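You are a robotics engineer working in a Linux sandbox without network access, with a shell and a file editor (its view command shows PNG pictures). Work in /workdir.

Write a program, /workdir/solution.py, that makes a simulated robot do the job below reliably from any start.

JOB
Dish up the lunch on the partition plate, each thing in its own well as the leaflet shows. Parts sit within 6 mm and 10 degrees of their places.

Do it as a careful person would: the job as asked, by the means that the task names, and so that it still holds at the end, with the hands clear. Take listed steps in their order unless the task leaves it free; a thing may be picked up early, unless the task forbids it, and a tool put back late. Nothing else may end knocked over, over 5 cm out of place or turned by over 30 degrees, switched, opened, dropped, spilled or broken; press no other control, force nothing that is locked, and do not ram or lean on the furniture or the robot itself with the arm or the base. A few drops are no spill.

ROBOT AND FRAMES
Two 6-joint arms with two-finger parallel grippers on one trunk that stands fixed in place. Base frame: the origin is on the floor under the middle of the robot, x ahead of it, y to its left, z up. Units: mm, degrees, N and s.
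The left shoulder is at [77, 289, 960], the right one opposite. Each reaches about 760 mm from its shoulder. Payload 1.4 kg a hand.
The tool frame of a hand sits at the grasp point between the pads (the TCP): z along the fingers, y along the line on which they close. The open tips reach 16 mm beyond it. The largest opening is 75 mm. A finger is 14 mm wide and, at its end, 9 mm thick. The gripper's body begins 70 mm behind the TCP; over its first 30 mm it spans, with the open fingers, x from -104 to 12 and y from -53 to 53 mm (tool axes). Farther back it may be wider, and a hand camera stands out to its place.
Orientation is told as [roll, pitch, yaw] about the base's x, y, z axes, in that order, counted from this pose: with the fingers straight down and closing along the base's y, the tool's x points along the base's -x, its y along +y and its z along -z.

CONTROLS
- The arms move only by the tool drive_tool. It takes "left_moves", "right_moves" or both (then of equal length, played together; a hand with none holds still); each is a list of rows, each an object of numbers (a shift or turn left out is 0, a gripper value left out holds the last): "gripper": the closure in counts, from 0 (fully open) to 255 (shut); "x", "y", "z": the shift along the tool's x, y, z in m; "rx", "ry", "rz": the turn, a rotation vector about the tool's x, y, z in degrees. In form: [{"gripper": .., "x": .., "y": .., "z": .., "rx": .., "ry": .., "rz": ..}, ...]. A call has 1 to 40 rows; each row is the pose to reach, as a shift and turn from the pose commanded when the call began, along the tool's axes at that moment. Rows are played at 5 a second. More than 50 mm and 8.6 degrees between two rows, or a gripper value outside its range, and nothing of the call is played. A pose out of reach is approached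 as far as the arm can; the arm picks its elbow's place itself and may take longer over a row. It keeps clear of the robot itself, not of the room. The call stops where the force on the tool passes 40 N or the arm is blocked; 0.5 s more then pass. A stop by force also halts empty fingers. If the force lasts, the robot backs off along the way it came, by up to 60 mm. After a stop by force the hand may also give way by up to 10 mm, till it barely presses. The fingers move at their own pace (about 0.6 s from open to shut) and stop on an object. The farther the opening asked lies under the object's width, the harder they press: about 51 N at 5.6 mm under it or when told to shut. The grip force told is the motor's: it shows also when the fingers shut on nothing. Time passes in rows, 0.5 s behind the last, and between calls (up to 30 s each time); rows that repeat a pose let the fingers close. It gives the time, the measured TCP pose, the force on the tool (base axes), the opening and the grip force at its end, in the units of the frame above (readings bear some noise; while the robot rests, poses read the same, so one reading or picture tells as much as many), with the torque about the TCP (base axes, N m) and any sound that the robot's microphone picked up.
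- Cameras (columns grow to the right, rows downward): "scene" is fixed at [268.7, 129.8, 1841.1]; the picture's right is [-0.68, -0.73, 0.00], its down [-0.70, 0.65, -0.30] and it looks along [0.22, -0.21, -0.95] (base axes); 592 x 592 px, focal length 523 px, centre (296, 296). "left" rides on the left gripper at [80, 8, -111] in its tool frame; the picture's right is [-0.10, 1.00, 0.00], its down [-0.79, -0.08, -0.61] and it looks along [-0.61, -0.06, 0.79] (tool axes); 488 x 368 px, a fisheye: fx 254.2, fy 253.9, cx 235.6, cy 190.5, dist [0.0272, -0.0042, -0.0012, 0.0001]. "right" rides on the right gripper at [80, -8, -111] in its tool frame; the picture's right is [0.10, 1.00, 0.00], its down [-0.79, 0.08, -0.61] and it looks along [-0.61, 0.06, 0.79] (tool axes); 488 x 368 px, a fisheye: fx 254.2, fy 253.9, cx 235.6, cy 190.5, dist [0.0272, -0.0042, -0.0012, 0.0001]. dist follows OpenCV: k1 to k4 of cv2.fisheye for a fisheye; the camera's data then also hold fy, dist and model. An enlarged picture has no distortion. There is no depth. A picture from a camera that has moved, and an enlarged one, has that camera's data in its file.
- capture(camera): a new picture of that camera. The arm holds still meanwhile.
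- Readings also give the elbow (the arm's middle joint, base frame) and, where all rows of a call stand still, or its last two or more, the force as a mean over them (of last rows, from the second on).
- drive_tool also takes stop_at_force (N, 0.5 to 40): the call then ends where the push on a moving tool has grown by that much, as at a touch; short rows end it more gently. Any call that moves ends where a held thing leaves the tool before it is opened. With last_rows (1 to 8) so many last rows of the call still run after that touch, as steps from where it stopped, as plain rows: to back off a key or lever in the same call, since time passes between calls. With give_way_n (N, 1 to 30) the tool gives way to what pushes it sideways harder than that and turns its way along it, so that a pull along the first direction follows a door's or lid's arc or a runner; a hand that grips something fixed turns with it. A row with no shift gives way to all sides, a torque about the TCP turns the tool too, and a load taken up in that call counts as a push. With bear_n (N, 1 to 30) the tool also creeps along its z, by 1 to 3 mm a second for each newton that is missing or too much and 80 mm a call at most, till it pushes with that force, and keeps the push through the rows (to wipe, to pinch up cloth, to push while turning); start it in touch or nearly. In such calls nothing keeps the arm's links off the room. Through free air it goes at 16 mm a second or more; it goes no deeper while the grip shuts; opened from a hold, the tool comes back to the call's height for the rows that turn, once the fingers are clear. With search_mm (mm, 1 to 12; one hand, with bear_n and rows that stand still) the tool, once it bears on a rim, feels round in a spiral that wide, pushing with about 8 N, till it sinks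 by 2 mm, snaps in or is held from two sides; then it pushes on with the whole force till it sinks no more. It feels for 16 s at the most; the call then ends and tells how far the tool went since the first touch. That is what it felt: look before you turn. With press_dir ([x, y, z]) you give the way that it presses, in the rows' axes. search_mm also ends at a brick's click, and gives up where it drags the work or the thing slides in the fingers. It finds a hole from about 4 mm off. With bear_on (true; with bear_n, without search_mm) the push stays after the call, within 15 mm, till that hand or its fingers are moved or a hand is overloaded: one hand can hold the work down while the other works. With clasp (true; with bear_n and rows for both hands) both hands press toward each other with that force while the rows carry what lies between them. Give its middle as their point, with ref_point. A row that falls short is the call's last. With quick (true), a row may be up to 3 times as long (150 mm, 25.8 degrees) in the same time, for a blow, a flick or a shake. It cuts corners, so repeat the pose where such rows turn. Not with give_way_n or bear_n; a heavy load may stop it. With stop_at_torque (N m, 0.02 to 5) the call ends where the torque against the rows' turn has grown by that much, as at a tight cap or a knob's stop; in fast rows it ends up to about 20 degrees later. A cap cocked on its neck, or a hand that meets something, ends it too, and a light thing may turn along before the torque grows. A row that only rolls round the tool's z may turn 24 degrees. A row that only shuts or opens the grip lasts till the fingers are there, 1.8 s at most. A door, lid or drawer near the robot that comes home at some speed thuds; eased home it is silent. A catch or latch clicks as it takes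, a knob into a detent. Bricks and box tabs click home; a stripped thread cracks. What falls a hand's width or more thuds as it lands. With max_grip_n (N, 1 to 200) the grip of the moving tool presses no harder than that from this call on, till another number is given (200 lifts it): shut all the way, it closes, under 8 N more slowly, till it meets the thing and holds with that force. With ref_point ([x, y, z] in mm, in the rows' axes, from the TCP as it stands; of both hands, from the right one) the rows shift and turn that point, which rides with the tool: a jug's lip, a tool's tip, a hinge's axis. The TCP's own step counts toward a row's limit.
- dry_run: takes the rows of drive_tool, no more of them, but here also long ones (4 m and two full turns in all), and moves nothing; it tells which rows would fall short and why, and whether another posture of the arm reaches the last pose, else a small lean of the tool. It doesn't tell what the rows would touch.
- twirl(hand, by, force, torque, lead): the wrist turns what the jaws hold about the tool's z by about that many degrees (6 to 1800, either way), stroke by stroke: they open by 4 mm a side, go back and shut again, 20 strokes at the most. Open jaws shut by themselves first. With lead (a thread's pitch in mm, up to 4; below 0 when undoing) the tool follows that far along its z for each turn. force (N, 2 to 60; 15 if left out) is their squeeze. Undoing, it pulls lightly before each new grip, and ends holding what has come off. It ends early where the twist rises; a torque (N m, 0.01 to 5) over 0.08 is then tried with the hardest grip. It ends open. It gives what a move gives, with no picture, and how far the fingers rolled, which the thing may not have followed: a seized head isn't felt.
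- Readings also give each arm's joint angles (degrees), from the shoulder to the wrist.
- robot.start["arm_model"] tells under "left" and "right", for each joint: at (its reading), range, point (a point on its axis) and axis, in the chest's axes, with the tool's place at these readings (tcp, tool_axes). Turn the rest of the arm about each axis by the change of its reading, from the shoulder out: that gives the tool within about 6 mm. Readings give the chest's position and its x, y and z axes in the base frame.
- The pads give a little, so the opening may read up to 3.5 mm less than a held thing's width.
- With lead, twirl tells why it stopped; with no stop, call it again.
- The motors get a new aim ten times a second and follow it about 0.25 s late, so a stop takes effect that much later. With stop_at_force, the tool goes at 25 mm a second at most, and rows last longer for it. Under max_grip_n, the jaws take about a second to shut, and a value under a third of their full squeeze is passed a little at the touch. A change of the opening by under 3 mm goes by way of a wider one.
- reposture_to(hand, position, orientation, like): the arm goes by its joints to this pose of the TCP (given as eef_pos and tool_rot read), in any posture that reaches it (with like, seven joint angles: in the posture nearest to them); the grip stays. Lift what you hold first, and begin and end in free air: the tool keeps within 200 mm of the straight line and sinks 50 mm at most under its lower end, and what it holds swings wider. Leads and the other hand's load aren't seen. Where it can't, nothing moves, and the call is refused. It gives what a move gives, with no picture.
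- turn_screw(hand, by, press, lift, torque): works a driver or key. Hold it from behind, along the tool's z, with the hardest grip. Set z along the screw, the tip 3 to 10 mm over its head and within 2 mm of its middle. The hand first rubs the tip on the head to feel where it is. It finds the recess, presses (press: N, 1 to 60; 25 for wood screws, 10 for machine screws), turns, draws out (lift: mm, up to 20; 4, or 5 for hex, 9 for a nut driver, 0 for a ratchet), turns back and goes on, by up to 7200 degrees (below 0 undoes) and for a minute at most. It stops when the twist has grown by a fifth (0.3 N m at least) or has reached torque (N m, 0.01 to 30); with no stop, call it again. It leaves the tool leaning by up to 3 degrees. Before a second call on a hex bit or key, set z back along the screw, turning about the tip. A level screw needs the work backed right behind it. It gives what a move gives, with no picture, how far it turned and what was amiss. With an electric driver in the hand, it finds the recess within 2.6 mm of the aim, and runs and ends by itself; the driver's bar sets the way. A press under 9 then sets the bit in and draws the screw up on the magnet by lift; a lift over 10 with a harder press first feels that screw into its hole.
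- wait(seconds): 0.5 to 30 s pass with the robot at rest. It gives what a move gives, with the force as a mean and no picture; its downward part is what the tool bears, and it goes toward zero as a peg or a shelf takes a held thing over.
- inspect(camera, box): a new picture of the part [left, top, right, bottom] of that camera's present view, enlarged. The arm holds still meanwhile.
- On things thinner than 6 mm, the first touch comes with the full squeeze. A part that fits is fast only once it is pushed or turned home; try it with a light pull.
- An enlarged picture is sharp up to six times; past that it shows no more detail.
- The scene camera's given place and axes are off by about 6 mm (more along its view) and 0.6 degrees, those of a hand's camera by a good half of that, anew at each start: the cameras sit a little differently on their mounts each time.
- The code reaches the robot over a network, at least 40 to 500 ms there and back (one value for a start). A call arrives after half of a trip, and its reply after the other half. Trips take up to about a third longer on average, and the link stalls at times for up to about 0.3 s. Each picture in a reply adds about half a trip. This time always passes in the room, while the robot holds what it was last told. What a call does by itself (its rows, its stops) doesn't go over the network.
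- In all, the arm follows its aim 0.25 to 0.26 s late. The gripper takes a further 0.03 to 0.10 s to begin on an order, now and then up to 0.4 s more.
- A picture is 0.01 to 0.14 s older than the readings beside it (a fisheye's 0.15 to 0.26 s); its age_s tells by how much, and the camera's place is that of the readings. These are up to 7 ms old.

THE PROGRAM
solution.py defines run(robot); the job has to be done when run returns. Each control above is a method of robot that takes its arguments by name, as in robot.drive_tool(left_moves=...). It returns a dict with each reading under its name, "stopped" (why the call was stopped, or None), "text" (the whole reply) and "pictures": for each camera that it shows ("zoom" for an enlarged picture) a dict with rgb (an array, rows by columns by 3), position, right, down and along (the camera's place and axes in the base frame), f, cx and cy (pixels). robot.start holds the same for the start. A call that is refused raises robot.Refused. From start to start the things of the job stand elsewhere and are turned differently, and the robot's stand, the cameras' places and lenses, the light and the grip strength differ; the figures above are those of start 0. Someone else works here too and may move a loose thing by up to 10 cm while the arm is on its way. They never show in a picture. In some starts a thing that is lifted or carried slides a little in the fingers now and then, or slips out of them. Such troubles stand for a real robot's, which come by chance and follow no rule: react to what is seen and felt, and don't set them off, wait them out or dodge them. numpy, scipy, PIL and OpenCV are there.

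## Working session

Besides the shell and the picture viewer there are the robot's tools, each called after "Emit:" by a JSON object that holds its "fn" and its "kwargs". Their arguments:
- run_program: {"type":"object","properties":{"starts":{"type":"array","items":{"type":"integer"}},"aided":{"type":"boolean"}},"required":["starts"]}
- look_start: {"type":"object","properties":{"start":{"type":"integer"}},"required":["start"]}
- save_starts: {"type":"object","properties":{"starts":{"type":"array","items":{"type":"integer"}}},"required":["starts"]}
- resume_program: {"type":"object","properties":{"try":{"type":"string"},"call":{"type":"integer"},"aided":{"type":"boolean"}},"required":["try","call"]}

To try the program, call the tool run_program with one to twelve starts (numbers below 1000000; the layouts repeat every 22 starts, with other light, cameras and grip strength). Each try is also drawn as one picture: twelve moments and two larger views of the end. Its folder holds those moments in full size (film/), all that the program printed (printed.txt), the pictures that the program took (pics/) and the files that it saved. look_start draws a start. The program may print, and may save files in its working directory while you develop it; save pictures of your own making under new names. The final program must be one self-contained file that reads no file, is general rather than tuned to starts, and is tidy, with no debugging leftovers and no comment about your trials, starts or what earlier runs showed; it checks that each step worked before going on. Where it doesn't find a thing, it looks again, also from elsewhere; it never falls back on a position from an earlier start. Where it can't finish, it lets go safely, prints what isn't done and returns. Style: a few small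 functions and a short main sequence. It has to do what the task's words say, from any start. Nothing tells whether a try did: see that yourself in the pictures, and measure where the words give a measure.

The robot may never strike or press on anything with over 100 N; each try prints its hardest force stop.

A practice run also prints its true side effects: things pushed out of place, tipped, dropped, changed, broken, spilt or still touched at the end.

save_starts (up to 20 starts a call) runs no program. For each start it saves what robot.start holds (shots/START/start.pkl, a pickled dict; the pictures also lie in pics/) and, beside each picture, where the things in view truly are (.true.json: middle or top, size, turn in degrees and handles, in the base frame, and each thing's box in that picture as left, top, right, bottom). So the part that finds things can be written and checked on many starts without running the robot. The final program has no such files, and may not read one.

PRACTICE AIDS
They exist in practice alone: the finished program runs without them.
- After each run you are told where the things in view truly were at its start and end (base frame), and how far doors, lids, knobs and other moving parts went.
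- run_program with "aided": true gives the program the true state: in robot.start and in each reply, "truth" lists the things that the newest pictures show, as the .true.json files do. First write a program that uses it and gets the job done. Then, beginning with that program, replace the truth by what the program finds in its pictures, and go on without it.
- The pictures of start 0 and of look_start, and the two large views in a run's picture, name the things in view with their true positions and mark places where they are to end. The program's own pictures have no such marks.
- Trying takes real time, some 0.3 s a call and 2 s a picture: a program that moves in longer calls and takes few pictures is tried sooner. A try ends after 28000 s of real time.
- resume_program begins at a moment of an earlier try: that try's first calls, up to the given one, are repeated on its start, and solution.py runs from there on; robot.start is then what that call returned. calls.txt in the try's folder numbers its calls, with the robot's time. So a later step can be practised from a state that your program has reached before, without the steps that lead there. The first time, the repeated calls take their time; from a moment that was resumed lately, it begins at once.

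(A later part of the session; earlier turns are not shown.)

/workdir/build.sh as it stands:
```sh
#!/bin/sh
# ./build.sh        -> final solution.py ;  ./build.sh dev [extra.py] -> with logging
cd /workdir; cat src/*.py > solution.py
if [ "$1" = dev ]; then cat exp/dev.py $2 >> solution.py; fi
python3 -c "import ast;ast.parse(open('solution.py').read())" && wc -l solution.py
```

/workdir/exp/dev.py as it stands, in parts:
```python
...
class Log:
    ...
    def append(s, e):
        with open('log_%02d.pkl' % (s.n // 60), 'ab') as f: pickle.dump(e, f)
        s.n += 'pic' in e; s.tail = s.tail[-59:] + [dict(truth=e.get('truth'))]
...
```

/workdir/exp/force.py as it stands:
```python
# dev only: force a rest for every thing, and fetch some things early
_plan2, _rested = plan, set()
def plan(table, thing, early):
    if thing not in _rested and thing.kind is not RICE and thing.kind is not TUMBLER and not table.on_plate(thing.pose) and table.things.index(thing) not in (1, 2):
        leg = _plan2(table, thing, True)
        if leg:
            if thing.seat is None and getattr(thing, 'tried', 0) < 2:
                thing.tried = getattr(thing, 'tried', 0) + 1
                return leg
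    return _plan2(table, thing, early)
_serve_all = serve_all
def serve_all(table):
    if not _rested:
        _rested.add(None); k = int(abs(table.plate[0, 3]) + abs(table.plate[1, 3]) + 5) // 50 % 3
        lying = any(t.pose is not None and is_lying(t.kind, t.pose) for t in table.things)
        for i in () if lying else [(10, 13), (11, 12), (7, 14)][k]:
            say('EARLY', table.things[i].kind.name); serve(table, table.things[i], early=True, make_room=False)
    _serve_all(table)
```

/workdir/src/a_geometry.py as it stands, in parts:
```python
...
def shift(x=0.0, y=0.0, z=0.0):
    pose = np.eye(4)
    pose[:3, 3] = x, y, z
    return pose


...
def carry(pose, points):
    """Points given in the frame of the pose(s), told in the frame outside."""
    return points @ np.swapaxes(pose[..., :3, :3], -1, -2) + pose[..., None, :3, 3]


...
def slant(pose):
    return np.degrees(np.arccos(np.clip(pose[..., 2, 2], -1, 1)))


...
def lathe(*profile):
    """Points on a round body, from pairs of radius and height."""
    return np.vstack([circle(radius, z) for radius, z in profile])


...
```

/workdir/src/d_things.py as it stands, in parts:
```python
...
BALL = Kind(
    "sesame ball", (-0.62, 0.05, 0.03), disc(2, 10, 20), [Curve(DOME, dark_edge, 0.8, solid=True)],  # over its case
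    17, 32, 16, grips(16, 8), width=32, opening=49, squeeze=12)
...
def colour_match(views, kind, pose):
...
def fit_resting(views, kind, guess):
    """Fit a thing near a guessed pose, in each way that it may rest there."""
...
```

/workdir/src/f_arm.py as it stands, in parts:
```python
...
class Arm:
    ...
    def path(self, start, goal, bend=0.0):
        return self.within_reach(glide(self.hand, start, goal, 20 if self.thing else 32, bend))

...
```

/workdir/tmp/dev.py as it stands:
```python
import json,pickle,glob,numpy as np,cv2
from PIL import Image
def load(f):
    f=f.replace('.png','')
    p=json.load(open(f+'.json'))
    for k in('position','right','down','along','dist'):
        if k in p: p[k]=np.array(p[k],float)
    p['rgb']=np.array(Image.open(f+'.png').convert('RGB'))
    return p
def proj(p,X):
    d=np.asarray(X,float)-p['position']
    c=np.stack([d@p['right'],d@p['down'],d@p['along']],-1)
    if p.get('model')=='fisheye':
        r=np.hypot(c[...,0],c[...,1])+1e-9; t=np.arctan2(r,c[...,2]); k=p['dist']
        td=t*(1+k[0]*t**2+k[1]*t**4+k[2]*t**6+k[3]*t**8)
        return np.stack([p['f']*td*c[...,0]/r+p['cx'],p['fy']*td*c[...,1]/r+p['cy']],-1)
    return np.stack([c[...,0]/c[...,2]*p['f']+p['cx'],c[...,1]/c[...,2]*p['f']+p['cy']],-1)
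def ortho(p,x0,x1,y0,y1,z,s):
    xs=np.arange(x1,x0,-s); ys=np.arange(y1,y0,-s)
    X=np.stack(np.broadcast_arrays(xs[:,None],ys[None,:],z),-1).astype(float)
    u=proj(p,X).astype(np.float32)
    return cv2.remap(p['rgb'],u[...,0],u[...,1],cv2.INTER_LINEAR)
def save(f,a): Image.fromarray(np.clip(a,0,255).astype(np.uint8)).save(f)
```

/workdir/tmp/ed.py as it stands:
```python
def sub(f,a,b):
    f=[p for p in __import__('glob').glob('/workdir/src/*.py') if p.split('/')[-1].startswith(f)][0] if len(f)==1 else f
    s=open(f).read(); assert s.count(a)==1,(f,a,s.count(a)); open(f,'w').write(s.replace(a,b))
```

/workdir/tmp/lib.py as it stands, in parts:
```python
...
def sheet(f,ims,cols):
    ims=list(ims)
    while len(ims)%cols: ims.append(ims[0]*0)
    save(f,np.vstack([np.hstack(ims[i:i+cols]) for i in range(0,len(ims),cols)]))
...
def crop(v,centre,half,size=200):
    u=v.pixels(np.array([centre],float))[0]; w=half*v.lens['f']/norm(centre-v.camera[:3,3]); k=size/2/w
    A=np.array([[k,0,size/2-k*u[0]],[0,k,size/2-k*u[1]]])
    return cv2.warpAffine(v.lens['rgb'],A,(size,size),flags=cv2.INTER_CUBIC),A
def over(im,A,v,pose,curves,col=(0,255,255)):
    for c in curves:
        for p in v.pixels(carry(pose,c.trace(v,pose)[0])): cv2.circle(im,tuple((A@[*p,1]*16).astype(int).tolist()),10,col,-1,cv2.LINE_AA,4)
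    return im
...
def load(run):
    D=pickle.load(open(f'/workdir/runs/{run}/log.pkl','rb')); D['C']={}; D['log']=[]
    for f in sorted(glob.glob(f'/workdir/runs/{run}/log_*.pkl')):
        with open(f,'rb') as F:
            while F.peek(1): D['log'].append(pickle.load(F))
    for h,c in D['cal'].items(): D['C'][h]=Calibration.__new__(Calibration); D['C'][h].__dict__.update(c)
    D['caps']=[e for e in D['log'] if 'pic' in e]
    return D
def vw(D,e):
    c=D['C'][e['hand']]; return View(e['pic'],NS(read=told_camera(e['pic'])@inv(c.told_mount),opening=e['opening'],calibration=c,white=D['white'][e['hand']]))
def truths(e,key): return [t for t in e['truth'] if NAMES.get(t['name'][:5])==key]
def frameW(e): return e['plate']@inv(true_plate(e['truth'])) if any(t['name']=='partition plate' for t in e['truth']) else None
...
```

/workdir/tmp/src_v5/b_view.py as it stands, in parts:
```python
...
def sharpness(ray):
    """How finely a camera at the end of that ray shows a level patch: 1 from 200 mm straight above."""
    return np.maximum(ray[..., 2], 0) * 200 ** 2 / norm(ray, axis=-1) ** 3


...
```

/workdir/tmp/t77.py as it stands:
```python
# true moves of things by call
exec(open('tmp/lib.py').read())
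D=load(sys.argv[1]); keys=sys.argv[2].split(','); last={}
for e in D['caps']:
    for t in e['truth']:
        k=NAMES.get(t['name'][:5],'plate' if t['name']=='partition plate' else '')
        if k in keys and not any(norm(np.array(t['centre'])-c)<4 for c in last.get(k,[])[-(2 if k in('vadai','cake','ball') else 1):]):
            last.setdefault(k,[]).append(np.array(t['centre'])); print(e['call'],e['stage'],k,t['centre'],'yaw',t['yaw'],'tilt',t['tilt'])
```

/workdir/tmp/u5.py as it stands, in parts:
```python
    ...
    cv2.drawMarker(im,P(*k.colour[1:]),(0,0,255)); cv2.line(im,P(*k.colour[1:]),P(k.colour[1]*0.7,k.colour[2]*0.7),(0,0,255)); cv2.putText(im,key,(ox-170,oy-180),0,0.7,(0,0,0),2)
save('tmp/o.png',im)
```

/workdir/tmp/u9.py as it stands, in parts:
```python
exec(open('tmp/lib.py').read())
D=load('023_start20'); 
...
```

```bash
cd /workdir; p(){ grep -v '^$' runs/024_start$1/printed.txt | awk -v a=$2 -v b=$3 'match($0,/^\[[0-9]+/){c=substr($0,2,RLENGTH-1)+0} c>=a&&c<=b' | cut -c1-150; }; for s in 51 52 56; do echo == $s; p $s 95 470 | grep -E 'plan|located sesame|located curd|curd cup:' | head -24; done; echo; p 45 380 560 | grep -vE 'aim|hold'; p 56 900 980 | tail -22; python3 tmp/t77.py 024_start45 plate,ball | head -30
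```

```text
== 51
[99 308s] located sesame ball 0.89 [ 464.4 -267.1  761.9] t0 err [-1.  -2.6 -3.5] t0
[99 308s]   plan right [ 463.3 -270.2  771. ] [  0. -20.  70.] rest [-100.   95.    0.] 0
[125 380s] located sesame ball 1.23 [288.8 164.8 780.1] t0 err [ 0.8 -0.8 -0. ] t0 off [ 11.8 -39.8  10. ] NOT
[129 398s]   plan left [540.6 320.  784.7] [  0.  -0. 100.] rest [42. 72.  0.] 0
[157 457s]   plan left [431.6 141.9 801. ] [ -0.   -9.9 -80. ] well
[185 523s]   plan left [262.6 339.6 787. ] [ -0.   0. -90.] well
[215 597s]   plan left [399.9 314.2 786.8] [  0.  12. 110.] well
[249 700s] located curd cup 1.02 [383.1 441.1 768.2] t0 err [-0.2  3.  -0.3] t0
[249 700s]   plan left [383.1 441.1 785.6] [  0.   0. -30.] rest [-100.   95.    0.] 0
curd cup: it is not where it was
[265 744s] located curd cup 1.00 [315.5 428.3 768.6] t0 err [-0.3  3.9 -0.4] t0
[265 744s]   plan left [315.5 428.3 786.1] [ 0. -0. 30.] rest [-100.   95.    0.] 0
curd cup: stopped in row 6 (left hand): the force on the tool changed by as much as was asked; the commanded pose now lies on the row's line, as far a
[291 816s] located curd cup 1.02 [317.4 425.9 769. ] t0 err [-0.4  2.9 -0. ] t0
[291 816s]   plan left [317.4 425.9 786.4] [ 0. -0. 90.] rest [ 42. -72.   0.] 0
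[291 816s]   plan left [317.4 425.4 787.5] [  0. -25.  90.] well
[319 887s] located curd cup 1.05 [489.2  -4.6 773.1] t0 err [ 0.6 -0.8  0.1] t0 off [ 1.3 -1.8 -0. ] OK
[323 905s]   plan left [564.7 215.  820.7] [  0. -40.  10.] well
[350 980s]   plan left [498.1 369.7 796.9] [ 12.   0. -10.] well
[379 1054s]   plan right [ 484.4 -180.8  776.6] [ -0.  -0. -50.] well
[408 1137s]   plan right [ 395.9 -353.9  777.3] [ -0.   0. -20.] well
[434 1206s]   plan left [ 307.4 -217.   768.8] [ -0. -35. -60.] well
[465 1298s]   plan right [ 389.4 -181.6  773.4] [ -0. -35. 100.] well
== 52
[100 259s] located sesame ball 0.97 [ 399.4 -244.3  765.7] t0 err [-1.8 -3.8  0.2] t0
[100 259s]   plan right [ 395.2 -244.3  774.8] [ -0. -25.   0.] rest [-100.   95.    0.] 0
[121 304s] located sesame ball 1.27 [286.6 117.9 782.6] t1 err [ 0.5 -0.  -0. ] t0 off [ 10.5 231.   10. ] NOT
[128 324s]   plan left [379.  390.3 786.9] [ -0.   0. -80.] rest [42. 72.  0.] 0
[156 375s]   plan left [431.8  91.4 800.6] [  0.   0. -90.] well
[196 447s]   plan left [237.5 280.1 788.1] [ 0.  0. 30.] well
[224 504s]   plan left [386.9 306.5 788. ] [  0. -20.  70.] well
[258 575s] located curd cup 1.05 [282.8 423.8 769.4] t0 err [1.9 2.3 1.1] t0
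[258 575s]   plan left [282.8 423.8 786.9] [ -0.   0. -70.] rest [-100.   95.    0.] 0
curd cup: stopped in row 6 (left hand): the force on the tool changed by as much as was asked; the commanded pose now lies on the row's line, as far a
[285 638s] located curd cup 1.05 [283.5 423.4 769.3] t0 err [0.8 1.4 0.3] t0
[285 638s]   plan left [283.5 423.4 786.8] [ -0.   0. -70.] rest [-100.   95.    0.] 0
curd cup: stopped in row 5 (left hand): the force on the tool changed by as much as was asked; the commanded pose now lies on the row's line, as far a
[312 699s] located curd cup 1.05 [282.6 419.9 769.6] t0 err [1.  2.4 0.6] t0
[312 699s]   plan left [282.6 419.9 787. ] [  0.   0. -80.] rest [-100.   95.    0.] 0
[312 699s]   plan left [282.6 419.4 787.9] [ -0. -30.  90.] well
[339 758s] located curd cup 0.99 [488.1 -53.6 772.7] t0 err [ 1.2 -0.7  0.1] t0 off [ 0.9 -1.7 -0. ] OK
[345 774s]   plan left [542.7 250.8 820.3] [ -0. -50. -10.] well
[377 852s]   plan left [506.7 354.9 797.3] [ 12.   0. -60.] well
[410 918s]   plan right [ 484.2 -230.9  776.4] [ -0.  -0. -50.] well
[436 982s]   plan right [289.6 -74.4 793.3] [ 0.1 -0.  50.2] well
[464 1036s]   plan right [ 463.1 -326.7  767.5] [ -0.   0. -60.] rest [-100.  -95.    0.] 0
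== 56
[104 277s] located sesame ball 0.74 [ 470.8 -339.6  762. ] t0 err [ 0.3 -4.9 -2.1] t0
[104 277s]   plan right [ 466.7 -338.9  771.1] [  0. -25. -10.] rest [-100.   95.    0.] 0
[126 326s] located sesame ball 1.23 [288.6 116.7 781.4] t1 err [ 0.4  0.7 -0. ] t0 off [ 11.4 229.7  10. ] NOT
[131 345s]   plan left [369.7 367.9 785.7] [ 0.  0. -0.] rest [42. 72.  0.] 0
[156 389s]   plan left [431.5  91.7 800.3] [  0.   -0.1 -90.1] well
[187 450s]   plan left [239.1 298.7 787.5] [ 0.  0. 30.] well
[215 508s]   plan left [416.2 252.5 786.7] [ -0. -25. -90.] well
[248 572s] located curd cup 1.00 [272.5 416.2 769.2] t0 err [0.8 2.1 0.9] t0
[248 572s]   plan left [272.5 416.2 786.6] [  0.   0. -80.] rest [-100.   95.    0.] 0
curd cup: something is in the way
[279 642s] located curd cup 0.98 [269.3 401.5 768.8] t0 err [-0.5  2.6 -0.2] t0
[279 642s]   plan left [269.3 401.5 786.2] [ -0.  -0. -80.] rest [-100.   95.    0.] 0
curd cup: stopped in row 1 (left hand): the force on the tool passed its limit at 40 N (the readings are from after the stop); the commanded pose is n
[461 1035s] located curd cup 0.79 [294.8 102.1 783.2] t0 err [-0.6  0.1 -0.6] t0 off [-194.9  154.1    9.2] NOT
[461 1035s]   plan right [295.1 101.9 801.8] [  0. -20. 150.] well

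[389 906s] located rice bowl 1.05 [601.5 368.3 766.4] t9 err [-3.4  3.8 -1.6] t9
[389 906s]   plan left [549.4 376.4 802.8] [  3.   10.6 -98.8] well
rice bowl: something is in the way
[417 970s] located rice bowl 1.06 [605.6 368.8 766. ] t9 err [-3.3  3.6 -1. ] t8
[417 970s]   plan left [555.5 350.6 801.5] [ -4.    9.  108.5] well
[444 1020s] located rice bowl 0.91 [364.2  57.9 775.9] t0 err [-0.7 -1.2  0. ] t0 off [ 1.7 -1.1  0. ] OK
[449 1041s] located spice powder cup 1.07 [ 477.4 -185.3  762.1] t0 err [ 2.1  0.3 -2. ] t0
[449 1041s]   plan right [ 474.4 -185.9  778.6] [ -0. -30.  10.] rest [-72.  74.   0.] 0
[471 1093s] located spice powder cup 1.16 [441.1 118.7 776.6] t0 err [-1.6  0.1 -0.1] t0 off [-100.1  207.8   10. ] NOT
[471 1093s]   plan left [438.4 117.2 793.1] [ -0.  -30.   27.7] well
      !! 490 /put ["left hand out of reach, approached as far as the arm can: row 1 (row 1: the arm would meet the robot's body; short by 6.0 mm and 1
spice powder cup: something is in the way
[502 1174s] located spice powder cup 0.98 [441.8 118.7 777.5] t0 err [-1.5  0.7  0.8] t0 off [-99.7 208.   11. ] NOT
[502 1174s]   plan left [442.5 119.6 794. ] [-0. 12. 50.] well
spice powder cup: something is in the way
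[528 1236s] located spice powder cup 1.00 [443.2 119.1 777.2] t0 err [-1.1 -0.1  0.6] t0 off [-99.9 209.3  10.8] NOT
[528 1236s]   plan left [443.2 119.1 792.9] [-0.  0. 10.] well
spice powder cup: stopped in row 5 (left hand): the force on the tool changed by as much as was asked; the commanded pose now lies on the row's line, 
[552 1295s] located spice powder cup 0.97 [443.1 119.  777.1] t0 err [-1.2  0.2  0.7] t0 off [-100.2  209.3   10.8] NOT
[552 1295s]   plan left [443.1 119.  792.8] [-0.  0. 10.] well
[950 2149s] located sesame ball 1.16 [ 276.  -115.7  770.5] t0 err [ 0.4 -0.1 -0. ] t0 off [-1.6 -1.1 -0. ] OK
[958 2165s] inspected ['vadai', 'jaggery cake', 'spoon', 'sesame ball']
[963 2186s] located vadai 1.23 [413.1 154.4 781.9] t0 err [-1.4 -0.2  0.5] t0 off [-1.8  0.3 -0. ] OK
[968 2199s] located jaggery cake 1.18 [338.5 156.7 777.9] t0 err [-0.4 -0.4  0. ] t0 off [-1.3  1.7  0. ] OK
[973 2210s] located spoon 0.98 [276.6  22.9 763.7] t0 err [0.2 0.2 0.5] t0 off [-0.8  4.2  0. ] OK
[978 2223s] located sesame ball 1.16 [277.5 156.3 771. ] t0 err [-0.6  0.3 -0. ] t0 off [-1.6  1.3 -0. ] OK
[979 2229s] end, real 2121s cpu 276s rss 227
FINAL dal cup [ 0.7  2.  -0.2] tilt 0  
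FINAL rasam cup [ 0.7  2.  -0.2] tilt 0  
FINAL greens cup [ 0.7  1.  -0.2] tilt 0  
FINAL curd cup [ 0.7 -1.  -0.2] tilt 0  
FINAL tumbler [ 1.7  0.  -0.8] tilt 0  
FINAL rice bowl [ 1.5 -1.   0. ] tilt 0  
FINAL spice powder cup [ 0.6 -1.   0.2] tilt 0  
FINAL cashew cup [-0.5  1.   0.2] tilt 0  
FINAL vadai [-2.4  0.  -0.5] tilt 0  
FINAL jaggery cake [-1.5  0.   0. ] tilt 0  
FINAL vadai [-0.4  0.5 -0.5] tilt 0  
FINAL jaggery cake [-0.9  2.1  0. ] tilt 0  
FINAL spoon [-1.   4.  -0.5] tilt 0 yaw 0 
FINAL sesame ball [-1.  1.  0.] tilt 0  
FINAL sesame ball [-2. -1.  0.] tilt 0  
3 /survey plate [395.0, 43.0, 757.0] yaw 176.0 tilt 0
3 /survey ball [345.0, -300.0, 766.0] yaw -87.0 tilt 0
3 /survey ball [274.0, -243.0, 766.0] yaw 5.0 tilt 0
111 /pick ball [345.0, -301.0, 790.0] yaw -87.0 tilt 0
113 /put ball [322.0, 6.0, 829.0] yaw -22.0 tilt 1
113 /put ball [274.0, -243.0, 766.0] yaw 5.0 tilt 0
115 /put ball [321.0, 7.0, 796.0] yaw -22.0 tilt 1
121 /locate ball [320.0, 8.0, 780.0] yaw -21.0 tilt 0
121 /locate ball [274.0, -243.0, 766.0] yaw 5.0 tilt 0
181 /locate ball [378.0, 65.0, 770.0] yaw -137.0 tilt 103
376 /put ball [378.0, 57.0, 769.0] yaw 147.0 tilt 107
376 /put ball [274.0, -243.0, 766.0] yaw 5.0 tilt 0
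385 /recover ball [395.0, 73.0, 770.0] yaw -130.0 tilt 103
400 /put ball [360.0, 50.0, 769.0] yaw -153.0 tilt 103
400 /put ball [274.0, -243.0, 766.0] yaw 5.0 tilt 0
403 /put ball [365.0, 44.0, 769.0] yaw -172.0 tilt 129
413 /recover plate [365.0, 47.0, 757.0] yaw 178.0 tilt 0
413 /recover ball [305.0, 50.0, 779.0] yaw -159.0 tilt 103
413 /recover ball [274.0, -243.0, 766.0] yaw 5.0 tilt 0
441 /locate ball [297.0, 50.0, 779.0] yaw -166.0 tilt 103
852 /pick/aim ball [297.0, -169.0, 766.0] yaw 2.0 tilt 0
905 /pick ball [295.0, -168.0, 788.0] yaw 3.0 tilt 0
906 /pick ball [297.0, 50.0, 780.0] yaw -166.0 tilt 103
908 /put ball [463.0, 141.0, 832.0] yaw 61.0 tilt 1
910 /put ball [465.0, 144.0, 796.0] yaw 61.0 tilt 0
916 /locate ball [297.0, 50.0, 780.0] yaw -166.0 tilt 103
916 /locate ball [464.0, 144.0, 780.0] yaw 61.0 tilt 0
926 /pick ball [465.0, 145.0, 803.0] yaw 62.0 tilt 0
929 /put ball [297.0, 50.0, 780.0] yaw -166.0 tilt 103
929 /put ball [505.0, 153.0, 827.0] yaw -179.0 tilt 0
```

```bash
cd /workdir; export OMP_NUM_THREADS=1; cat > tmp/u10.py <<'EOF'
exec(open('tmp/lib.py').read())
D=load('024_start45'); ims=[]
for e in D['caps']:
    if e['call']>935 and '/sweep' not in e['stage']:
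        W=frameW(e); T=[t for t in truths(e,'ball') if t['tilt']>60]
        if W is None or not T: continue
        v=vw(D,e); c=carry(W,np.array([T[0]['centre']]))[0]
        if sharpness(v.camera[:3,3]-c)<0.5 or len(ims)>=24: continue
        p=shift(*c)@shift(z=-16); f=fit_resting([v],BALL,p); im,A=crop(v,c,45,220); over(im,A,v,f.pose,BALL.curves)
        cv2.putText(im,'%d e%.2f c%.2f t%d'%(e['call'],f.score,colour_match([v],BALL,f.pose),slant(f.pose)),(2,14),0,0.5,(255,255,0),1); ims.append(im)
sheet('tmp/o.png',ims,6)
EOF
python3 tmp/u10.py
```

```text
(no output)
```

View /workdir/tmp/o.png

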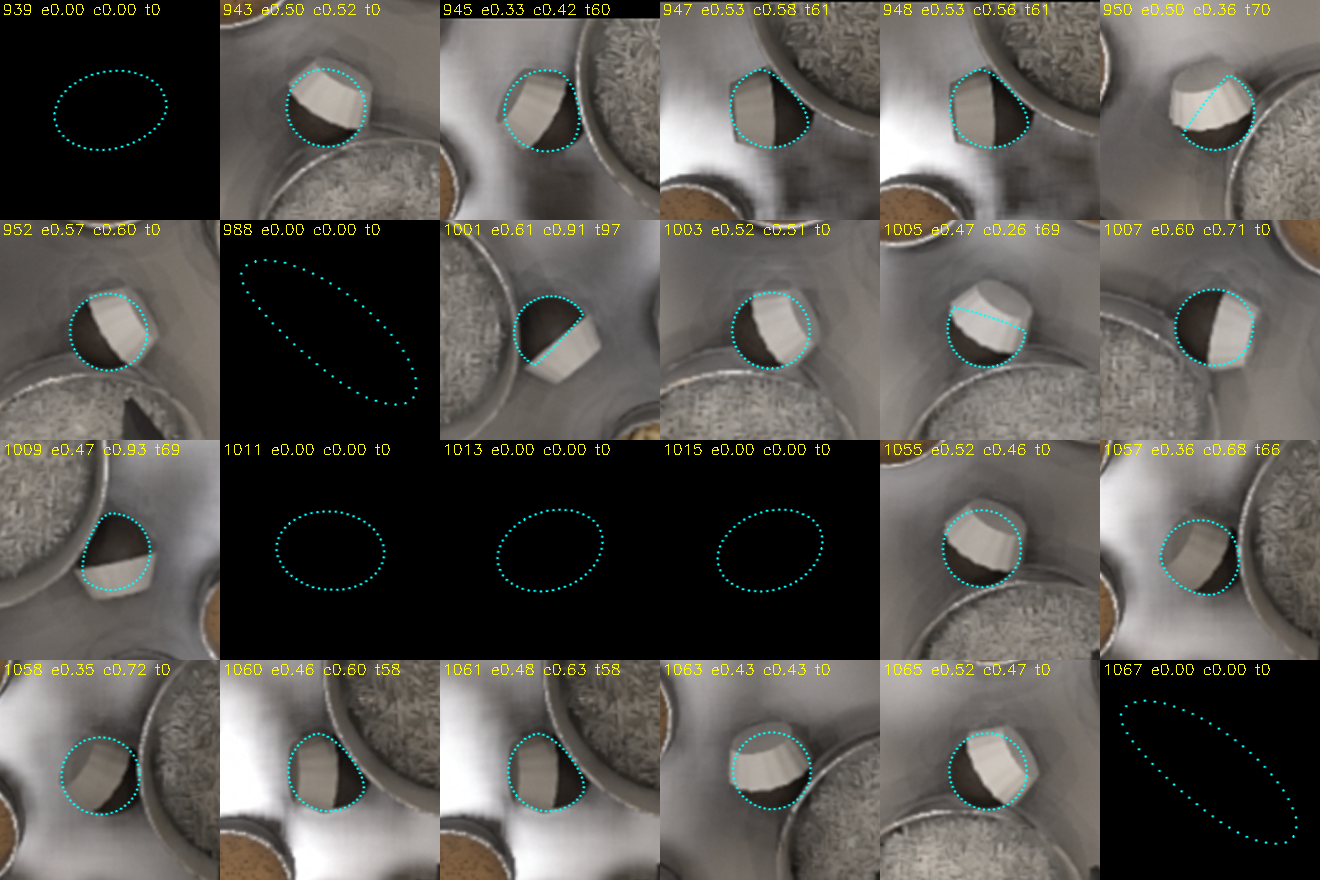

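```bash
cd /workdir; export OMP_NUM_THREADS=1; cat tmp/t93.py; grep -h -B3 -A8 'sesame ball: stopped.*left the tool' runs/0{15,17,18,19,20,21,23}_*/printed.txt | grep -E 'located|not seen|left the tool|plan' | cut -c1-140 | head -60; cat exp/drop.py
```

```text
exec(open('tmp/lib.py').read())
SH={'dal cup':'dal c','rasam cup':'rasam','greens cup':'green','curd cup':'curd ','tumbler':'small','rice bowl':'rice ','spice powder cup':'spice','cashew cup':'cashe','vadai':'vadai','jaggery cake':'jagge','sesame ball':'sesam','spoon':'blue-'}
for run in sys.argv[1:]:
    run=run.split('/')[-1]
    try: D=load(run)
    except Exception as e: continue
    L=D['log']
    for i,e in enumerate(L):
        if 'pic' in e or not e['holds']: continue
        h,(name,hold)=list(e['holds'].items())[0]
        if h+'_moves' not in e['kw']: continue
        rows=e['kw'][h+'_moves']; r=e['r']
        real='left the tool' in (r['stopped'] or ''); inj=e['stage'].endswith('/put') and any(x.get('gripper')==0 for x in rows[1:])
        if not(real or inj): continue
        K=BYNAME[name]; P=D['C'][h].tool(tool_pose(r[h+'_eef_pos'],*r[h+'_tool_rot']))@inv(hold); m=K.middle(P)
        others=[(norm(BYNAME[n].middle(p)[:2]-m[:2])-BYNAME[n].radius-K.radius,n) for n,p,_ in e['things'] if p is not None and not (n==name and abs(BYNAME[n].middle(p)[2]-m[2])<45 and BYNAME[n].middle(p)[2]>775 and 0)]
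        out=None
        for f in L[i+1:i+14]:
            c=[t for t in (f.get('truth') or []) if t['name'].startswith(SH[name])]
            if c and not f['holds']:
                t=min(c,key=lambda t:norm(np.array(t['centre'][:2])-m[:2])); 
                if out is None or norm(np.array(t['centre'][:2])-m[:2])<norm(np.array(out['centre'][:2])-m[:2])+3: out=t
        if name!='tumbler' or real: print(run[:3]+run[9:],e['call'],'REAL' if real else 'inj ',name[:6],e['stage'],len(rows),'low %.0f'%(K.heights(P).min()),m[:2].round(),out and 'moved %.0f z %.0f tilt %.0f'%(norm(np.array(out['centre'][:2])-m[:2]),out['centre'][2],out['tilt']))
[902 2265s]   plan right [ 371.6 -503.   769. ] [  0. -25.  60.] well
sesame ball: stopped in row 18 (right hand): the held thing left the tool; the commanded pose is now the measured one
[927 2326s] located sesame ball 0.76 [ 403.4 -468.9  766.4] t0 err [-4.3 -1.9  0.4] t0
[927 2326s]   plan right [ 399.2 -469.7  775.5] [  0. -25.  10.] well
[952 2386s] located sesame ball 0.85 [413.3  90.4 770.5] t0 err [ 0.6 -0.3 -0. ] t0 off [ 1.6 -0.3 -0. ] OK
[957 2403s] located sesame ball 0.94 [ 437.4 -351.6  769.7] t0 err [-4.4 -1.5  3. ] t0
[629 1457s]   plan left [ 313.2 -181.1  777.7] [ -0.  12. 180.] well
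sesame ball: stopped in row 8 (left hand): the held thing left the tool; the commanded pose is now the measured one
[662 1548s] located sesame ball 0.96 [ 321.1 -170.2  769.9] t0 err [-1.1 -2.7  3.9] t0
[662 1548s]   plan left [ 322.3 -168.7  778.8] [-0. 12. 50.] well
[688 1603s] located sesame ball 1.14 [278.3 205.5 770.5] t0 err [-0.4  0.4 -0. ] t0 off [-0.4  0.4 -0. ] OK
[693 1618s] located sesame ball 0.95 [ 241.9 -232.4  766.3] t0 err [-0.4 -1.4 -0.3] t0
[561 1355s]   plan right [ 358.1 -339.   774.5] [  0. -25.  30.] well
sesame ball: stopped in row 40 (right hand): the held thing left the tool; the commanded pose is now the measured one
[578 1399s]   not seen sesame ball 0.00 [389.3  62.3 774.8] t0 err [ -4.9  18.  -29.8] t50
[584 1418s] located sesame ball 0.80 [393.5  45.3 803.3] t48 err [-0.5  0.4 -0.8] t50 off [  66.5 -110.7   32.2] NOT
[584 1418s]   plan left [390.8  48.2 812.5] [  5.9 -23.  -61.2] well
[612 1482s] located sesame ball 0.89 [329.6 155.3 771.1] t0 err [-1.   0.1 -0. ] t0 off [ 2.   1.1 -0. ] OK

# fault injection: open the fingers in mid-carry now and then
_play, RNG, DROPS = Arm.play, np.random.default_rng(int(time.time() * 1000) % 100000), {}
def play(self, rows, aim, options):
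    x = self.thing
    if x and S.stage.endswith('/put') and len(rows) > 14 and not options:
        p, most = (0.7, 4) if x.kind is TUMBLER else (0.3, 1)
        if DROPS.get(x, 0) < most and RNG.random() < p:
            DROPS[x] = DROPS.get(x, 0) + 1; k = int(RNG.integers(3, len(rows) - 4)); rows = rows[:k + 3]; rows[k]['gripper'] = 0
            _play(self, rows, self.aim @ twist(np.array([rows[-1][key] for key in ('x', 'y', 'z', 'rx', 'ry', 'rz')]) * np.repeat([1000, 1], 3)), options)
            say('INJECTED DROP', x.kind.name, x.middle()); self.lose_thing(); raise Mishap('injected')
    _play(self, rows, aim, options)
Arm.play = play
```

```bash
cd /workdir; export OMP_NUM_THREADS=1; python3 tmp/t93.py runs/0{15,17,18,19,20,21,23,24}_* > tmp/drops.txt; grep -c REAL tmp/drops.txt; grep REAL tmp/drops.txt; grep 'inj  sesam' tmp/drops.txt
```

```text
20
0150 914 REAL sesame /put 40 low 802 [ 423. -449.] moved 30 z 766 tilt 0
0154 383 REAL greens /put 5 low 774 [584.  75.] moved 7 z 773 tilt 0
0170 219 REAL curd c /put 31 low 788 [485. 209.] moved 48 z 769 tilt 0
0170 246 REAL curd c /put 20 low 798 [472. 140.] moved 71 z 769 tilt 0
01714 245 REAL rice b /put 35 low 807 [576. 327.] moved 22 z 771 tilt 0
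0175 86 REAL tumble /put 40 low 802 [378. 119.] moved 14 z 779 tilt 85
0175 522 REAL rice b /put 9 low 731 [459. 351.] moved 12 z 804 tilt 45
0175 1039 REAL vadai /recover 40 low 773 [576. -24.] moved 21 z 759 tilt 0
01815 264 REAL rice b /put 39 low 810 [511. 303.] moved 66 z 771 tilt 0
01815 409 REAL vadai /put 9 low 813 [415. 204.] moved 12 z 769 tilt 16
01815 645 REAL sesame /put 40 low 816 [ 317. -180.] moved 12 z 766 tilt 0
01910 147 REAL dal cu /put 40 low 812 [587. 213.] moved 2 z 773 tilt 0
01910 423 REAL vadai /put 27 low 825 [397. -23.] moved 11 z 773 tilt 0
0192 84 REAL tumble /put 32 low 803 [441.  22.] moved 43 z 785 tilt 74
0192 571 REAL sesame /put 40 low 821 [389.  63.] moved 19 z 803 tilt 50
02018 257 REAL rasam  /put 40 low 812 [438. 271.] moved 9 z 783 tilt 0
02018 276 REAL rasam  /put 17 low 811 [453. 269.] moved 26 z 783 tilt 0
02131 192 REAL curd c /put 40 low 813 [404.  23.] moved 4 z 779 tilt 20
02131 239 REAL tumble /put 40 low 800 [305. -70.] moved 48 z 801 tilt 0
02455 246 REAL curd c /put 40 low 795 [341. 272.] moved 48 z 769 tilt 0
01817 792 inj  sesame /put 30 low 804 [ 380. -178.] moved 25 z 780 tilt 0
02011 570 inj  sesame /put 11 low 858 [545. -48.] moved 23 z 766 tilt 0
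02011 642 inj  sesame /put 32 low 807 [283. -71.] moved 26 z 780 tilt 0
```

```bash
cd /workdir; export OMP_NUM_THREADS=1; python3 - <<'EOF'
import sys; sys.path.insert(0,'tmp')
from ed import sub
sub('d','''        ring = lathe((0.8 * self.radius, 0), (self.radius, self.face), (0.7 * self.radius, self.height))[::2]
        return np.vstack([ring + [0, y, 0] for y in {-self.length, 0, self.length}])
''','''        """Points round it, and the middle of its underside."""
        rings = lathe((0.8 * self.radius, 0), (self.radius, self.face), (0.7 * self.radius, self.height))[::2]
        return np.vstack([np.zeros(3), *(rings + [0, y, 0] for y in {-self.length, 0, self.length})])
''')
EOF
./build.sh; for r in runs/0{19,20,21,23,24}_*; do echo "$r $(grep 'FINAL spoon' $r/printed.txt | cut -c12-) | $(grep -A1 'located spoon' $r/printed.txt | grep plan | cut -d']' -f2- | tr '\n' ' ')"; done
```

```text
1609 solution.py
runs/019_start1  [ 0.7  0.2 -0.5] tilt 0 yaw -3  |    plan right [ 550.6 -260.   768.5] [ -1.1 -45.9  76.7] well 
runs/019_start10  [ 0.   0.  -0.5] tilt 0 yaw 0  |    plan right [ 648.9 -262.7  770.1] [ -6.7 -45.   50.5] well    plan right [379.1  57.1 782.8] [  0.1 -15.1  88.8] well 
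runs/019_start2  [ 1.   1.  -0.5] tilt 0 yaw -1  |    plan right [ 600.  -315.9  767.1] [  0.5 -45.2  60.4] well 
runs/019_start5  [ 3.  -2.  -0.5] tilt 0 yaw 0  |    plan right [ 553.5 -211.5  769.2] [  0.1 -25.7  75.7] well 
runs/019_start6  [ 1.   2.  -0.5] tilt 0 yaw 1  |    plan right [ 552.1 -368.6  770. ] [  4.7  -0.9 -97.5] well 
runs/019_start8  [ 2.   0.  -0.5] tilt 0 yaw 0  |    plan right [ 565.4 -271.5  769. ] [  0.4  14.6 114.3] well 
runs/020_start11  [ 2.  -2.9 -0.5] tilt 0 yaw -1  |    plan right [ 552.1 -277.8  768.9] [ -0.  -25.   79.3] well 
runs/020_start18  [ 277.  -310.    -4.5] tilt 0 yaw 0 BAD | 
runs/020_start19  [ 1.  -3.  -0.5] tilt 0 yaw -1  |    plan right [ 568.5 -351.4  768.8] [ -0.8 -35.8 -69.9] well 
runs/020_start3  [ 257.1 -316.3   -4.5] tilt 0 yaw -2 BAD | 
runs/020_start4  [ 277.  -310.    -4.5] tilt 0 yaw 0 BAD | 
runs/020_start7  [ 277.  -310.    -4.5] tilt 0 yaw 0 BAD | 
runs/021_start22  [-1.  -2.  -0.5] tilt 0 yaw 0  |    plan right [ 567.  -351.8  770.6] [  0.7 -24.8  -7. ] well 
runs/021_start25  [-1.   2.  -0.5] tilt 0 yaw -1  |    plan right [ 602.1 -261.   767. ] [  0.9 -44.7  59.6] well 
runs/021_start27  [ 1.  -1.  -0.5] tilt 0 yaw 0  |    plan right [ 553.4 -211.7  769.5] [ -0.3 -25.6  75.6] well 
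runs/021_start31  [ 1.9  1.2 -0.5] tilt 0 yaw 0  |    plan right [ 556.7 -359.6  771.4] [ -5.5 -15.5  92.5] well 
runs/021_start38  [ 2.   1.  -0.5] tilt 0 yaw -1  |    plan right [ 603.4 -358.7  771. ] [ -4.6  14.9 104.2] well 
runs/021_start40  [ 1.  -1.  -0.5] tilt 0 yaw 1  |    plan right [ 601.1 -213.4  768.6] [  0.1 -35.3  60.4] well 
runs/023_start20  [ 4.  -2.9 -0.5] tilt 0 yaw 2  |    plan right [ 554.4 -212.1  769.5] [ -0.3 -25.5  75.8] well 
runs/023_start42  [ 0.  -1.  -0.5] tilt 0 yaw 0  |    plan right [ 554.4 -213.   769.7] [ -0.7 -25.5  75.8] well 
runs/024_start45  [ 0.9  0.1 -0.5] tilt 0 yaw 0  |    plan right [ 550.6 -257.7  769.4] [ -0.5 -35.6  76. ] rest [-112.    0.    0.] 0 
runs/024_start48  [ 1.   1.9 -0.5] tilt 0 yaw -1  |    plan right [ 647.5 -264.6  766.7] [  0.1 -44.9  45.4] rest [-112.    0.    0.] 0    plan right [370.3  61.3 786.9] [  0.2 -15.2  58.6] well 
runs/024_start51  [ 1.  -2.  -0.5] tilt 0 yaw -1  |    plan right [ 552.9 -262.8  768.9] [ -0.1 -25.1  75.4] rest [-112.    0.    0.] 0 
runs/024_start52  [-1.   1.  -0.5] tilt 0 yaw 0  |    plan right [ 565.8 -270.9  768.6] [ -0.3  14.4 114.2] rest [-112.    0.    0.] 0 
runs/024_start55  [ 1.   3.  -0.5] tilt 0 yaw 0  |    plan right [ 552.1 -276.   769. ] [ -0.3 -15.2  79.4] rest [-112.    0.    0.] 0    plan right [268.9  56.5 786. ] [ 0.1 -0.1 60. ] well 
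runs/024_start56  [-1.   4.  -0.5] tilt 0 yaw 0  |    plan right [ 559.7 -255.2  770.5] [ -1.3 -24.9  82.5] rest [-112.    0.    0.] 0    plan right [278.2   1.5 784.8] [ 0.1 -0.  88.8] well 
```

```bash
cd /workdir; ./build.sh dev exp/force.py
```

```text
1709 solution.py
```

Emit:
{"fn": "run_program", "kwargs": {"starts": [53,57,58,59,60,61], "aided": true}}

```text
start 53: the program ran to its end; ended at 1580 s after 705 calls; force stops 0; side effects: none; picture: runs/025_start53/film.png
truly, at the start (base frame, mm): partition plate middle [402.0, -88.0, 757.0], turned 178.0 degrees; dal cup middle [523.0, 120.0, 769.0], turned 112.0 degrees; rasam cup middle [280.0, 154.0, 769.0], turned -127.0 degrees; greens cup middle [513.0, 217.0, 769.0], turned 174.0 degrees; curd cup middle [251.0, 334.0, 769.0], turned 146.0 degrees; small tumbler middle [649.0, 89.0, 777.0], turned -171.0 degrees; rice bowl middle [505.0, 326.0, 771.0], turned -89.0 degrees; spice powder cup middle [487.0, -280.0, 763.0], turned -89.0 degrees; cashew cup middle [407.0, -379.0, 763.0], turned -117.0 degrees; vadai middle [292.0, -277.0, 759.0], turned -89.0 degrees; jaggery cake middle [247.0, -425.0, 758.0], turned 58.0 degrees; sesame ball middle [222.0, -344.0, 756.0], turned 44.0 degrees; vadai middle [407.0, -474.0, 756.0], turned 19.0 degrees; jaggery cake middle [392.0, -276.0, 758.0], turned -89.0 degrees; sesame ball middle [331.0, -424.0, 766.0], turned -93.0 degrees; blue-handled spoon middle [558.0, -339.0, 757.0], turned -89.0 degrees
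truly, at the end (base frame, mm): partition plate middle [402.0, -87.0, 757.0], turned 178.0 degrees; dal cup middle [542.0, -192.0, 773.0], turned 69.0 degrees; rasam cup middle [470.0, -190.0, 773.0], turned 121.0 degrees; greens cup middle [398.0, -188.0, 773.0], turned 72.0 degrees; curd cup middle [328.0, -183.0, 773.0], turned -106.0 degrees; small tumbler middle [256.0, -180.0, 791.0], turned 87.0 degrees; rice bowl middle [403.0, -76.0, 775.0], turned -148.0 degrees; spice powder cup middle [266.0, -107.0, 767.0], turned 49.0 degrees; cashew cup middle [269.0, -30.0, 767.0], turned 11.0 degrees; vadai middle [536.0, -116.0, 763.0], turned -121.0 degrees; jaggery cake middle [540.0, -42.0, 778.0], turned -113.0 degrees; sesame ball middle [271.0, 29.0, 770.0], turned 103.0 degrees; vadai middle [535.0, -118.0, 782.0], turned 169.0 degrees; jaggery cake middle [539.0, -39.0, 762.0], turned -91.0 degrees; sesame ball middle [541.0, 22.0, 770.0], turned 168.0 degrees; blue-handled spoon middle [406.0, 26.0, 761.0], turned 178.0 degrees

start 57: the program ran to its end; ended at 1944 s after 743 calls; force stops 0; side effects: none; picture: runs/025_start57/film.png
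truly, at the start (base frame, mm): partition plate middle [390.0, -30.0, 757.0], turned -90.0 degrees; dal cup middle [622.0, 93.0, 759.0], turned 70.0 degrees; rasam cup middle [290.0, 230.0, 769.0], turned -90.0 degrees; greens cup middle [375.0, 349.0, 769.0], turned 35.0 degrees; curd cup middle [269.0, 321.0, 769.0], turned 13.0 degrees; small tumbler middle [408.0, 266.0, 787.0], turned -6.0 degrees; rice bowl middle [525.0, 341.0, 771.0], turned 81.0 degrees; spice powder cup middle [485.0, -280.0, 763.0], turned -90.0 degrees; cashew cup middle [544.0, -458.0, 763.0], turned 138.0 degrees; vadai middle [250.0, -261.0, 759.0], turned 130.0 degrees; jaggery cake middle [268.0, -434.0, 758.0], turned -89.0 degrees; sesame ball middle [449.0, -373.0, 766.0], turned 97.0 degrees; vadai middle [361.0, -441.0, 759.0], turned 83.0 degrees; jaggery cake middle [370.0, -269.0, 758.0], turned 68.0 degrees; sesame ball middle [460.0, -459.0, 766.0], turned -137.0 degrees; blue-handled spoon middle [555.0, -340.0, 757.0], turned -90.0 degrees
truly, at the end (base frame, mm): partition plate middle [390.0, -30.0, 757.0], turned -90.0 degrees; dal cup middle [490.0, 115.0, 773.0], turned -130.0 degrees; rasam cup middle [490.0, 43.0, 773.0], turned -100.0 degrees; greens cup middle [491.0, -29.0, 773.0], turned -16.0 degrees; curd cup middle [489.0, -102.0, 773.0], turned 12.0 degrees; small tumbler middle [491.0, -174.0, 791.0], turned -90.0 degrees; rice bowl middle [378.0, -29.0, 775.0], turned 38.0 degrees; spice powder cup middle [414.0, -165.0, 767.0], turned -116.0 degrees; cashew cup middle [337.0, -164.0, 767.0], turned 179.0 degrees; vadai middle [415.0, 106.0, 763.0], turned 180.0 degrees; jaggery cake middle [339.0, 105.0, 762.0], turned -139.0 degrees; sesame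 ball middle [279.0, -165.0, 770.0], turned 21.0 degrees; vadai middle [414.0, 106.0, 782.0], turned 163.0 degrees; jaggery cake middle [338.0, 104.0, 778.0], turned 18.0 degrees; sesame ball middle [278.0, 106.0, 770.0], turned 95.0 degrees; blue-handled spoon middle [277.0, -31.0, 761.0], turned -89.0 degrees

start 58: the program ran to its end; ended at 2089 s after 767 calls; force stops 0; side effects: none; picture: runs/025_start58/film.png
truly, at the start (base frame, mm): partition plate middle [491.0, -30.0, 757.0], turned -89.0 degrees; dal cup middle [476.0, 340.0, 769.0], turned -89.0 degrees; rasam cup middle [367.0, 223.0, 769.0], turned -27.0 degrees; greens cup middle [499.0, 235.0, 769.0], turned -124.0 degrees; curd cup middle [374.0, 363.0, 769.0], turned 150.0 degrees; small tumbler middle [717.0, 285.0, 777.0], turned 160.0 degrees; rice bowl middle [588.0, 345.0, 771.0], turned -89.0 degrees; spice powder cup middle [584.0, -368.0, 763.0], turned 175.0 degrees; cashew cup middle [590.0, -467.0, 760.0], turned -146.0 degrees; vadai middle [395.0, -267.0, 759.0], turned 83.0 degrees; jaggery cake middle [405.0, -472.0, 755.0], turned -22.0 degrees; sesame ball middle [489.0, -363.0, 766.0], turned 37.0 degrees; vadai middle [479.0, -438.0, 759.0], turned 90.0 degrees; jaggery cake middle [528.0, -254.0, 758.0], turned 93.0 degrees; sesame ball middle [358.0, -339.0, 766.0], turned 86.0 degrees; blue-handled spoon middle [661.0, -338.0, 757.0], turned -89.0 degrees
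truly, at the end (base frame, mm): partition plate middle [492.0, -30.0, 757.0], turned -89.0 degrees; dal cup middle [590.0, 115.0, 773.0], turned -158.0 degrees; rasam cup middle [590.0, 42.0, 773.0], turned -127.0 degrees; greens cup middle [591.0, -29.0, 773.0], turned 177.0 degrees; curd cup middle [593.0, -100.0, 773.0], turned -29.0 degrees; small tumbler middle [594.0, -172.0, 791.0], turned 100.0 degrees; rice bowl middle [480.0, -31.0, 775.0], turned -155.0 degrees; spice powder cup middle [519.0, -167.0, 767.0], turned -17.0 degrees; cashew cup middle [443.0, -167.0, 767.0], turned -96.0 degrees; vadai middle [513.0, 106.0, 782.0], turned -179.0 degrees; jaggery cake middle [438.0, 104.0, 778.0], turned -149.0 degrees; sesame ball middle [379.0, 101.0, 770.0], turned -115.0 degrees; vadai middle [513.0, 106.0, 763.0], turned -24.0 degrees; jaggery cake middle [437.0, 104.0, 762.0], turned 14.0 degrees; sesame ball middle [380.0, -167.0, 770.0], turned 96.0 degrees; blue-handled spoon middle [380.0, -32.0, 761.0], turned -89.0 degrees

start 59: the program ran to its end; ended at 1732 s after 729 calls; force stops 0; side effects: none; picture: runs/025_start59/film.png
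truly, at the start (base frame, mm): partition plate middle [390.0, 70.0, 757.0], turned -90.0 degrees; dal cup middle [399.0, 458.0, 769.0], turned -86.0 degrees; rasam cup middle [220.0, 331.0, 765.0], turned 96.0 degrees; greens cup middle [314.0, 347.0, 769.0], turned -46.0 degrees; curd cup middle [304.0, 471.0, 769.0], turned 161.0 degrees; small tumbler middle [490.0, 324.0, 787.0], turned -121.0 degrees; rice bowl middle [523.0, 445.0, 771.0], turned 171.0 degrees; spice powder cup middle [516.0, -372.0, 760.0], turned -166.0 degrees; cashew cup middle [484.0, -187.0, 763.0], turned 115.0 degrees; vadai middle [246.0, -161.0, 759.0], turned 6.0 degrees; jaggery cake middle [262.0, -353.0, 758.0], turned 85.0 degrees; sesame ball middle [316.0, -179.0, 766.0], turned -134.0 degrees; vadai middle [373.0, -331.0, 759.0], turned -163.0 degrees; jaggery cake middle [390.0, -175.0, 758.0], turned -90.0 degrees; sesame ball middle [242.0, -231.0, 766.0], turned -104.0 degrees; blue-handled spoon middle [518.0, -278.0, 757.0], turned -161.0 degrees
truly, at the end (base frame, mm): partition plate middle [390.0, 70.0, 757.0], turned -90.0 degrees; dal cup middle [487.0, 214.0, 773.0], turned -76.0 degrees; rasam cup middle [489.0, 140.0, 773.0], turned -24.0 degrees; greens cup middle [488.0, 71.0, 773.0], turned -78.0 degrees; curd cup middle [488.0, -1.0, 773.0], turned 144.0 degrees; small tumbler middle [488.0, -75.0, 791.0], turned 90.0 degrees; rice bowl middle [379.0, 70.0, 775.0], turned 172.0 degrees; spice powder cup middle [415.0, -66.0, 767.0], turned -84.0 degrees; cashew cup middle [338.0, -64.0, 767.0], turned -58.0 degrees; vadai middle [414.0, 207.0, 782.0], turned 96.0 degrees; jaggery cake middle [340.0, 208.0, 778.0], turned -176.0 degrees; sesame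 ball middle [277.0, 207.0, 770.0], turned -15.0 degrees; vadai middle [415.0, 208.0, 763.0], turned -165.0 degrees; jaggery cake middle [340.0, 208.0, 762.0], turned -117.0 degrees; sesame ball middle [278.0, -66.0, 770.0], turned -74.0 degrees; blue-handled spoon middle [278.0, 70.0, 761.0], turned -90.0 degrees

start 60: the program ran to its end; ended at 1622 s after 659 calls; force stops 0; side effects: none; picture: runs/025_start60/film.png
truly, at the start (base frame, mm): partition plate middle [440.0, -30.0, 757.0], turned -90.0 degrees; dal cup middle [448.0, 345.0, 769.0], turned -79.0 degrees; rasam cup middle [273.0, 243.0, 766.0], turned -115.0 degrees; greens cup middle [395.0, 269.0, 769.0], turned -5.0 degrees; curd cup middle [375.0, 378.0, 769.0], turned -90.0 degrees; small tumbler middle [668.0, 61.0, 777.0], turned -178.0 degrees; rice bowl middle [667.0, 230.0, 767.0], turned -66.0 degrees; spice powder cup middle [479.0, -270.0, 763.0], turned -80.0 degrees; cashew cup middle [520.0, -419.0, 763.0], turned 159.0 degrees; vadai middle [297.0, -320.0, 759.0], turned -168.0 degrees; jaggery cake middle [333.0, -452.0, 758.0], turned 76.0 degrees; sesame ball middle [269.0, -207.0, 756.0], turned -176.0 degrees; vadai middle [413.0, -404.0, 759.0], turned -85.0 degrees; jaggery cake middle [398.0, -262.0, 758.0], turned 113.0 degrees; sesame ball middle [421.0, -482.0, 756.0], turned -19.0 degrees; blue-handled spoon middle [605.0, -340.0, 757.0], turned -90.0 degrees
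truly, at the end (base frame, mm): partition plate middle [440.0, -30.0, 757.0], turned -90.0 degrees; dal cup middle [540.0, 114.0, 773.0], turned 131.0 degrees; rasam cup middle [539.0, 40.0, 773.0], turned -167.0 degrees; greens cup middle [539.0, -32.0, 773.0], turned -116.0 degrees; curd cup middle [541.0, -103.0, 773.0], turned -100.0 degrees; small tumbler middle [541.0, -174.0, 791.0], turned -178.0 degrees; rice bowl middle [427.0, -31.0, 775.0], turned -64.0 degrees; spice powder cup middle [465.0, -166.0, 767.0], turned -51.0 degrees; cashew cup middle [390.0, -166.0, 767.0], turned 148.0 degrees; vadai middle [465.0, 106.0, 782.0], turned -77.0 degrees; jaggery cake middle [392.0, 106.0, 778.0], turned -76.0 degrees; sesame ball middle [329.0, -166.0, 770.0], turned 166.0 degrees; vadai middle [465.0, 105.0, 763.0], turned -76.0 degrees; jaggery cake middle [392.0, 106.0, 762.0], turned 53.0 degrees; sesame ball middle [329.0, 106.0, 770.0], turned -147.0 degrees; blue-handled spoon middle [330.0, -29.0, 761.0], turned -90.0 degrees

start 61: the program ran to its end; ended at 1898 s after 823 calls; force stops 0; side effects: none; picture: runs/025_start61/film.png
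truly, at the start (base frame, mm): partition plate middle [490.0, -30.0, 757.0], turned -90.0 degrees; dal cup middle [459.0, 316.0, 769.0], turned -11.0 degrees; rasam cup middle [321.0, 238.0, 765.0], turned 140.0 degrees; greens cup middle [530.0, 214.0, 769.0], turned -66.0 degrees; curd cup middle [352.0, 366.0, 769.0], turned 111.0 degrees; small tumbler middle [739.0, 147.0, 777.0], turned 14.0 degrees; rice bowl middle [673.0, 296.0, 771.0], turned 114.0 degrees; spice powder cup middle [591.0, -293.0, 763.0], turned 102.0 degrees; cashew cup middle [578.0, -408.0, 763.0], turned 140.0 degrees; vadai middle [370.0, -289.0, 759.0], turned -144.0 degrees; jaggery cake middle [390.0, -410.0, 758.0], turned -90.0 degrees; sesame ball middle [520.0, -485.0, 756.0], turned -170.0 degrees; vadai middle [490.0, -410.0, 759.0], turned -90.0 degrees; jaggery cake middle [467.0, -315.0, 758.0], turned 37.0 degrees; sesame ball middle [314.0, -403.0, 756.0], turned -129.0 degrees; blue-handled spoon middle [675.0, -283.0, 757.0], turned -85.0 degrees
truly, at the end (base frame, mm): partition plate middle [490.0, -30.0, 757.0], turned -90.0 degrees; dal cup middle [590.0, 113.0, 773.0], turned -172.0 degrees; rasam cup middle [588.0, 40.0, 773.0], turned 73.0 degrees; greens cup middle [589.0, -32.0, 773.0], turned -46.0 degrees; curd cup middle [590.0, -101.0, 773.0], turned -49.0 degrees; small tumbler middle [589.0, -174.0, 791.0], turned -6.0 degrees; rice bowl middle [477.0, -31.0, 775.0], turned 125.0 degrees; spice powder cup middle [515.0, -166.0, 767.0], turned 92.0 degrees; cashew cup middle [439.0, -165.0, 767.0], turned 139.0 degrees; vadai middle [514.0, 106.0, 782.0], turned 67.0 degrees; jaggery cake middle [439.0, 108.0, 778.0], turned 59.0 degrees; sesame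 ball middle [379.0, 105.0, 770.0], turned 2.0 degrees; vadai middle [514.0, 105.0, 763.0], turned -19.0 degrees; jaggery cake middle [439.0, 106.0, 762.0], turned -83.0 degrees; sesame ball middle [377.0, -166.0, 770.0], turned -41.0 degrees; blue-handled spoon middle [378.0, -30.0, 761.0], turned -90.0 degrees
```

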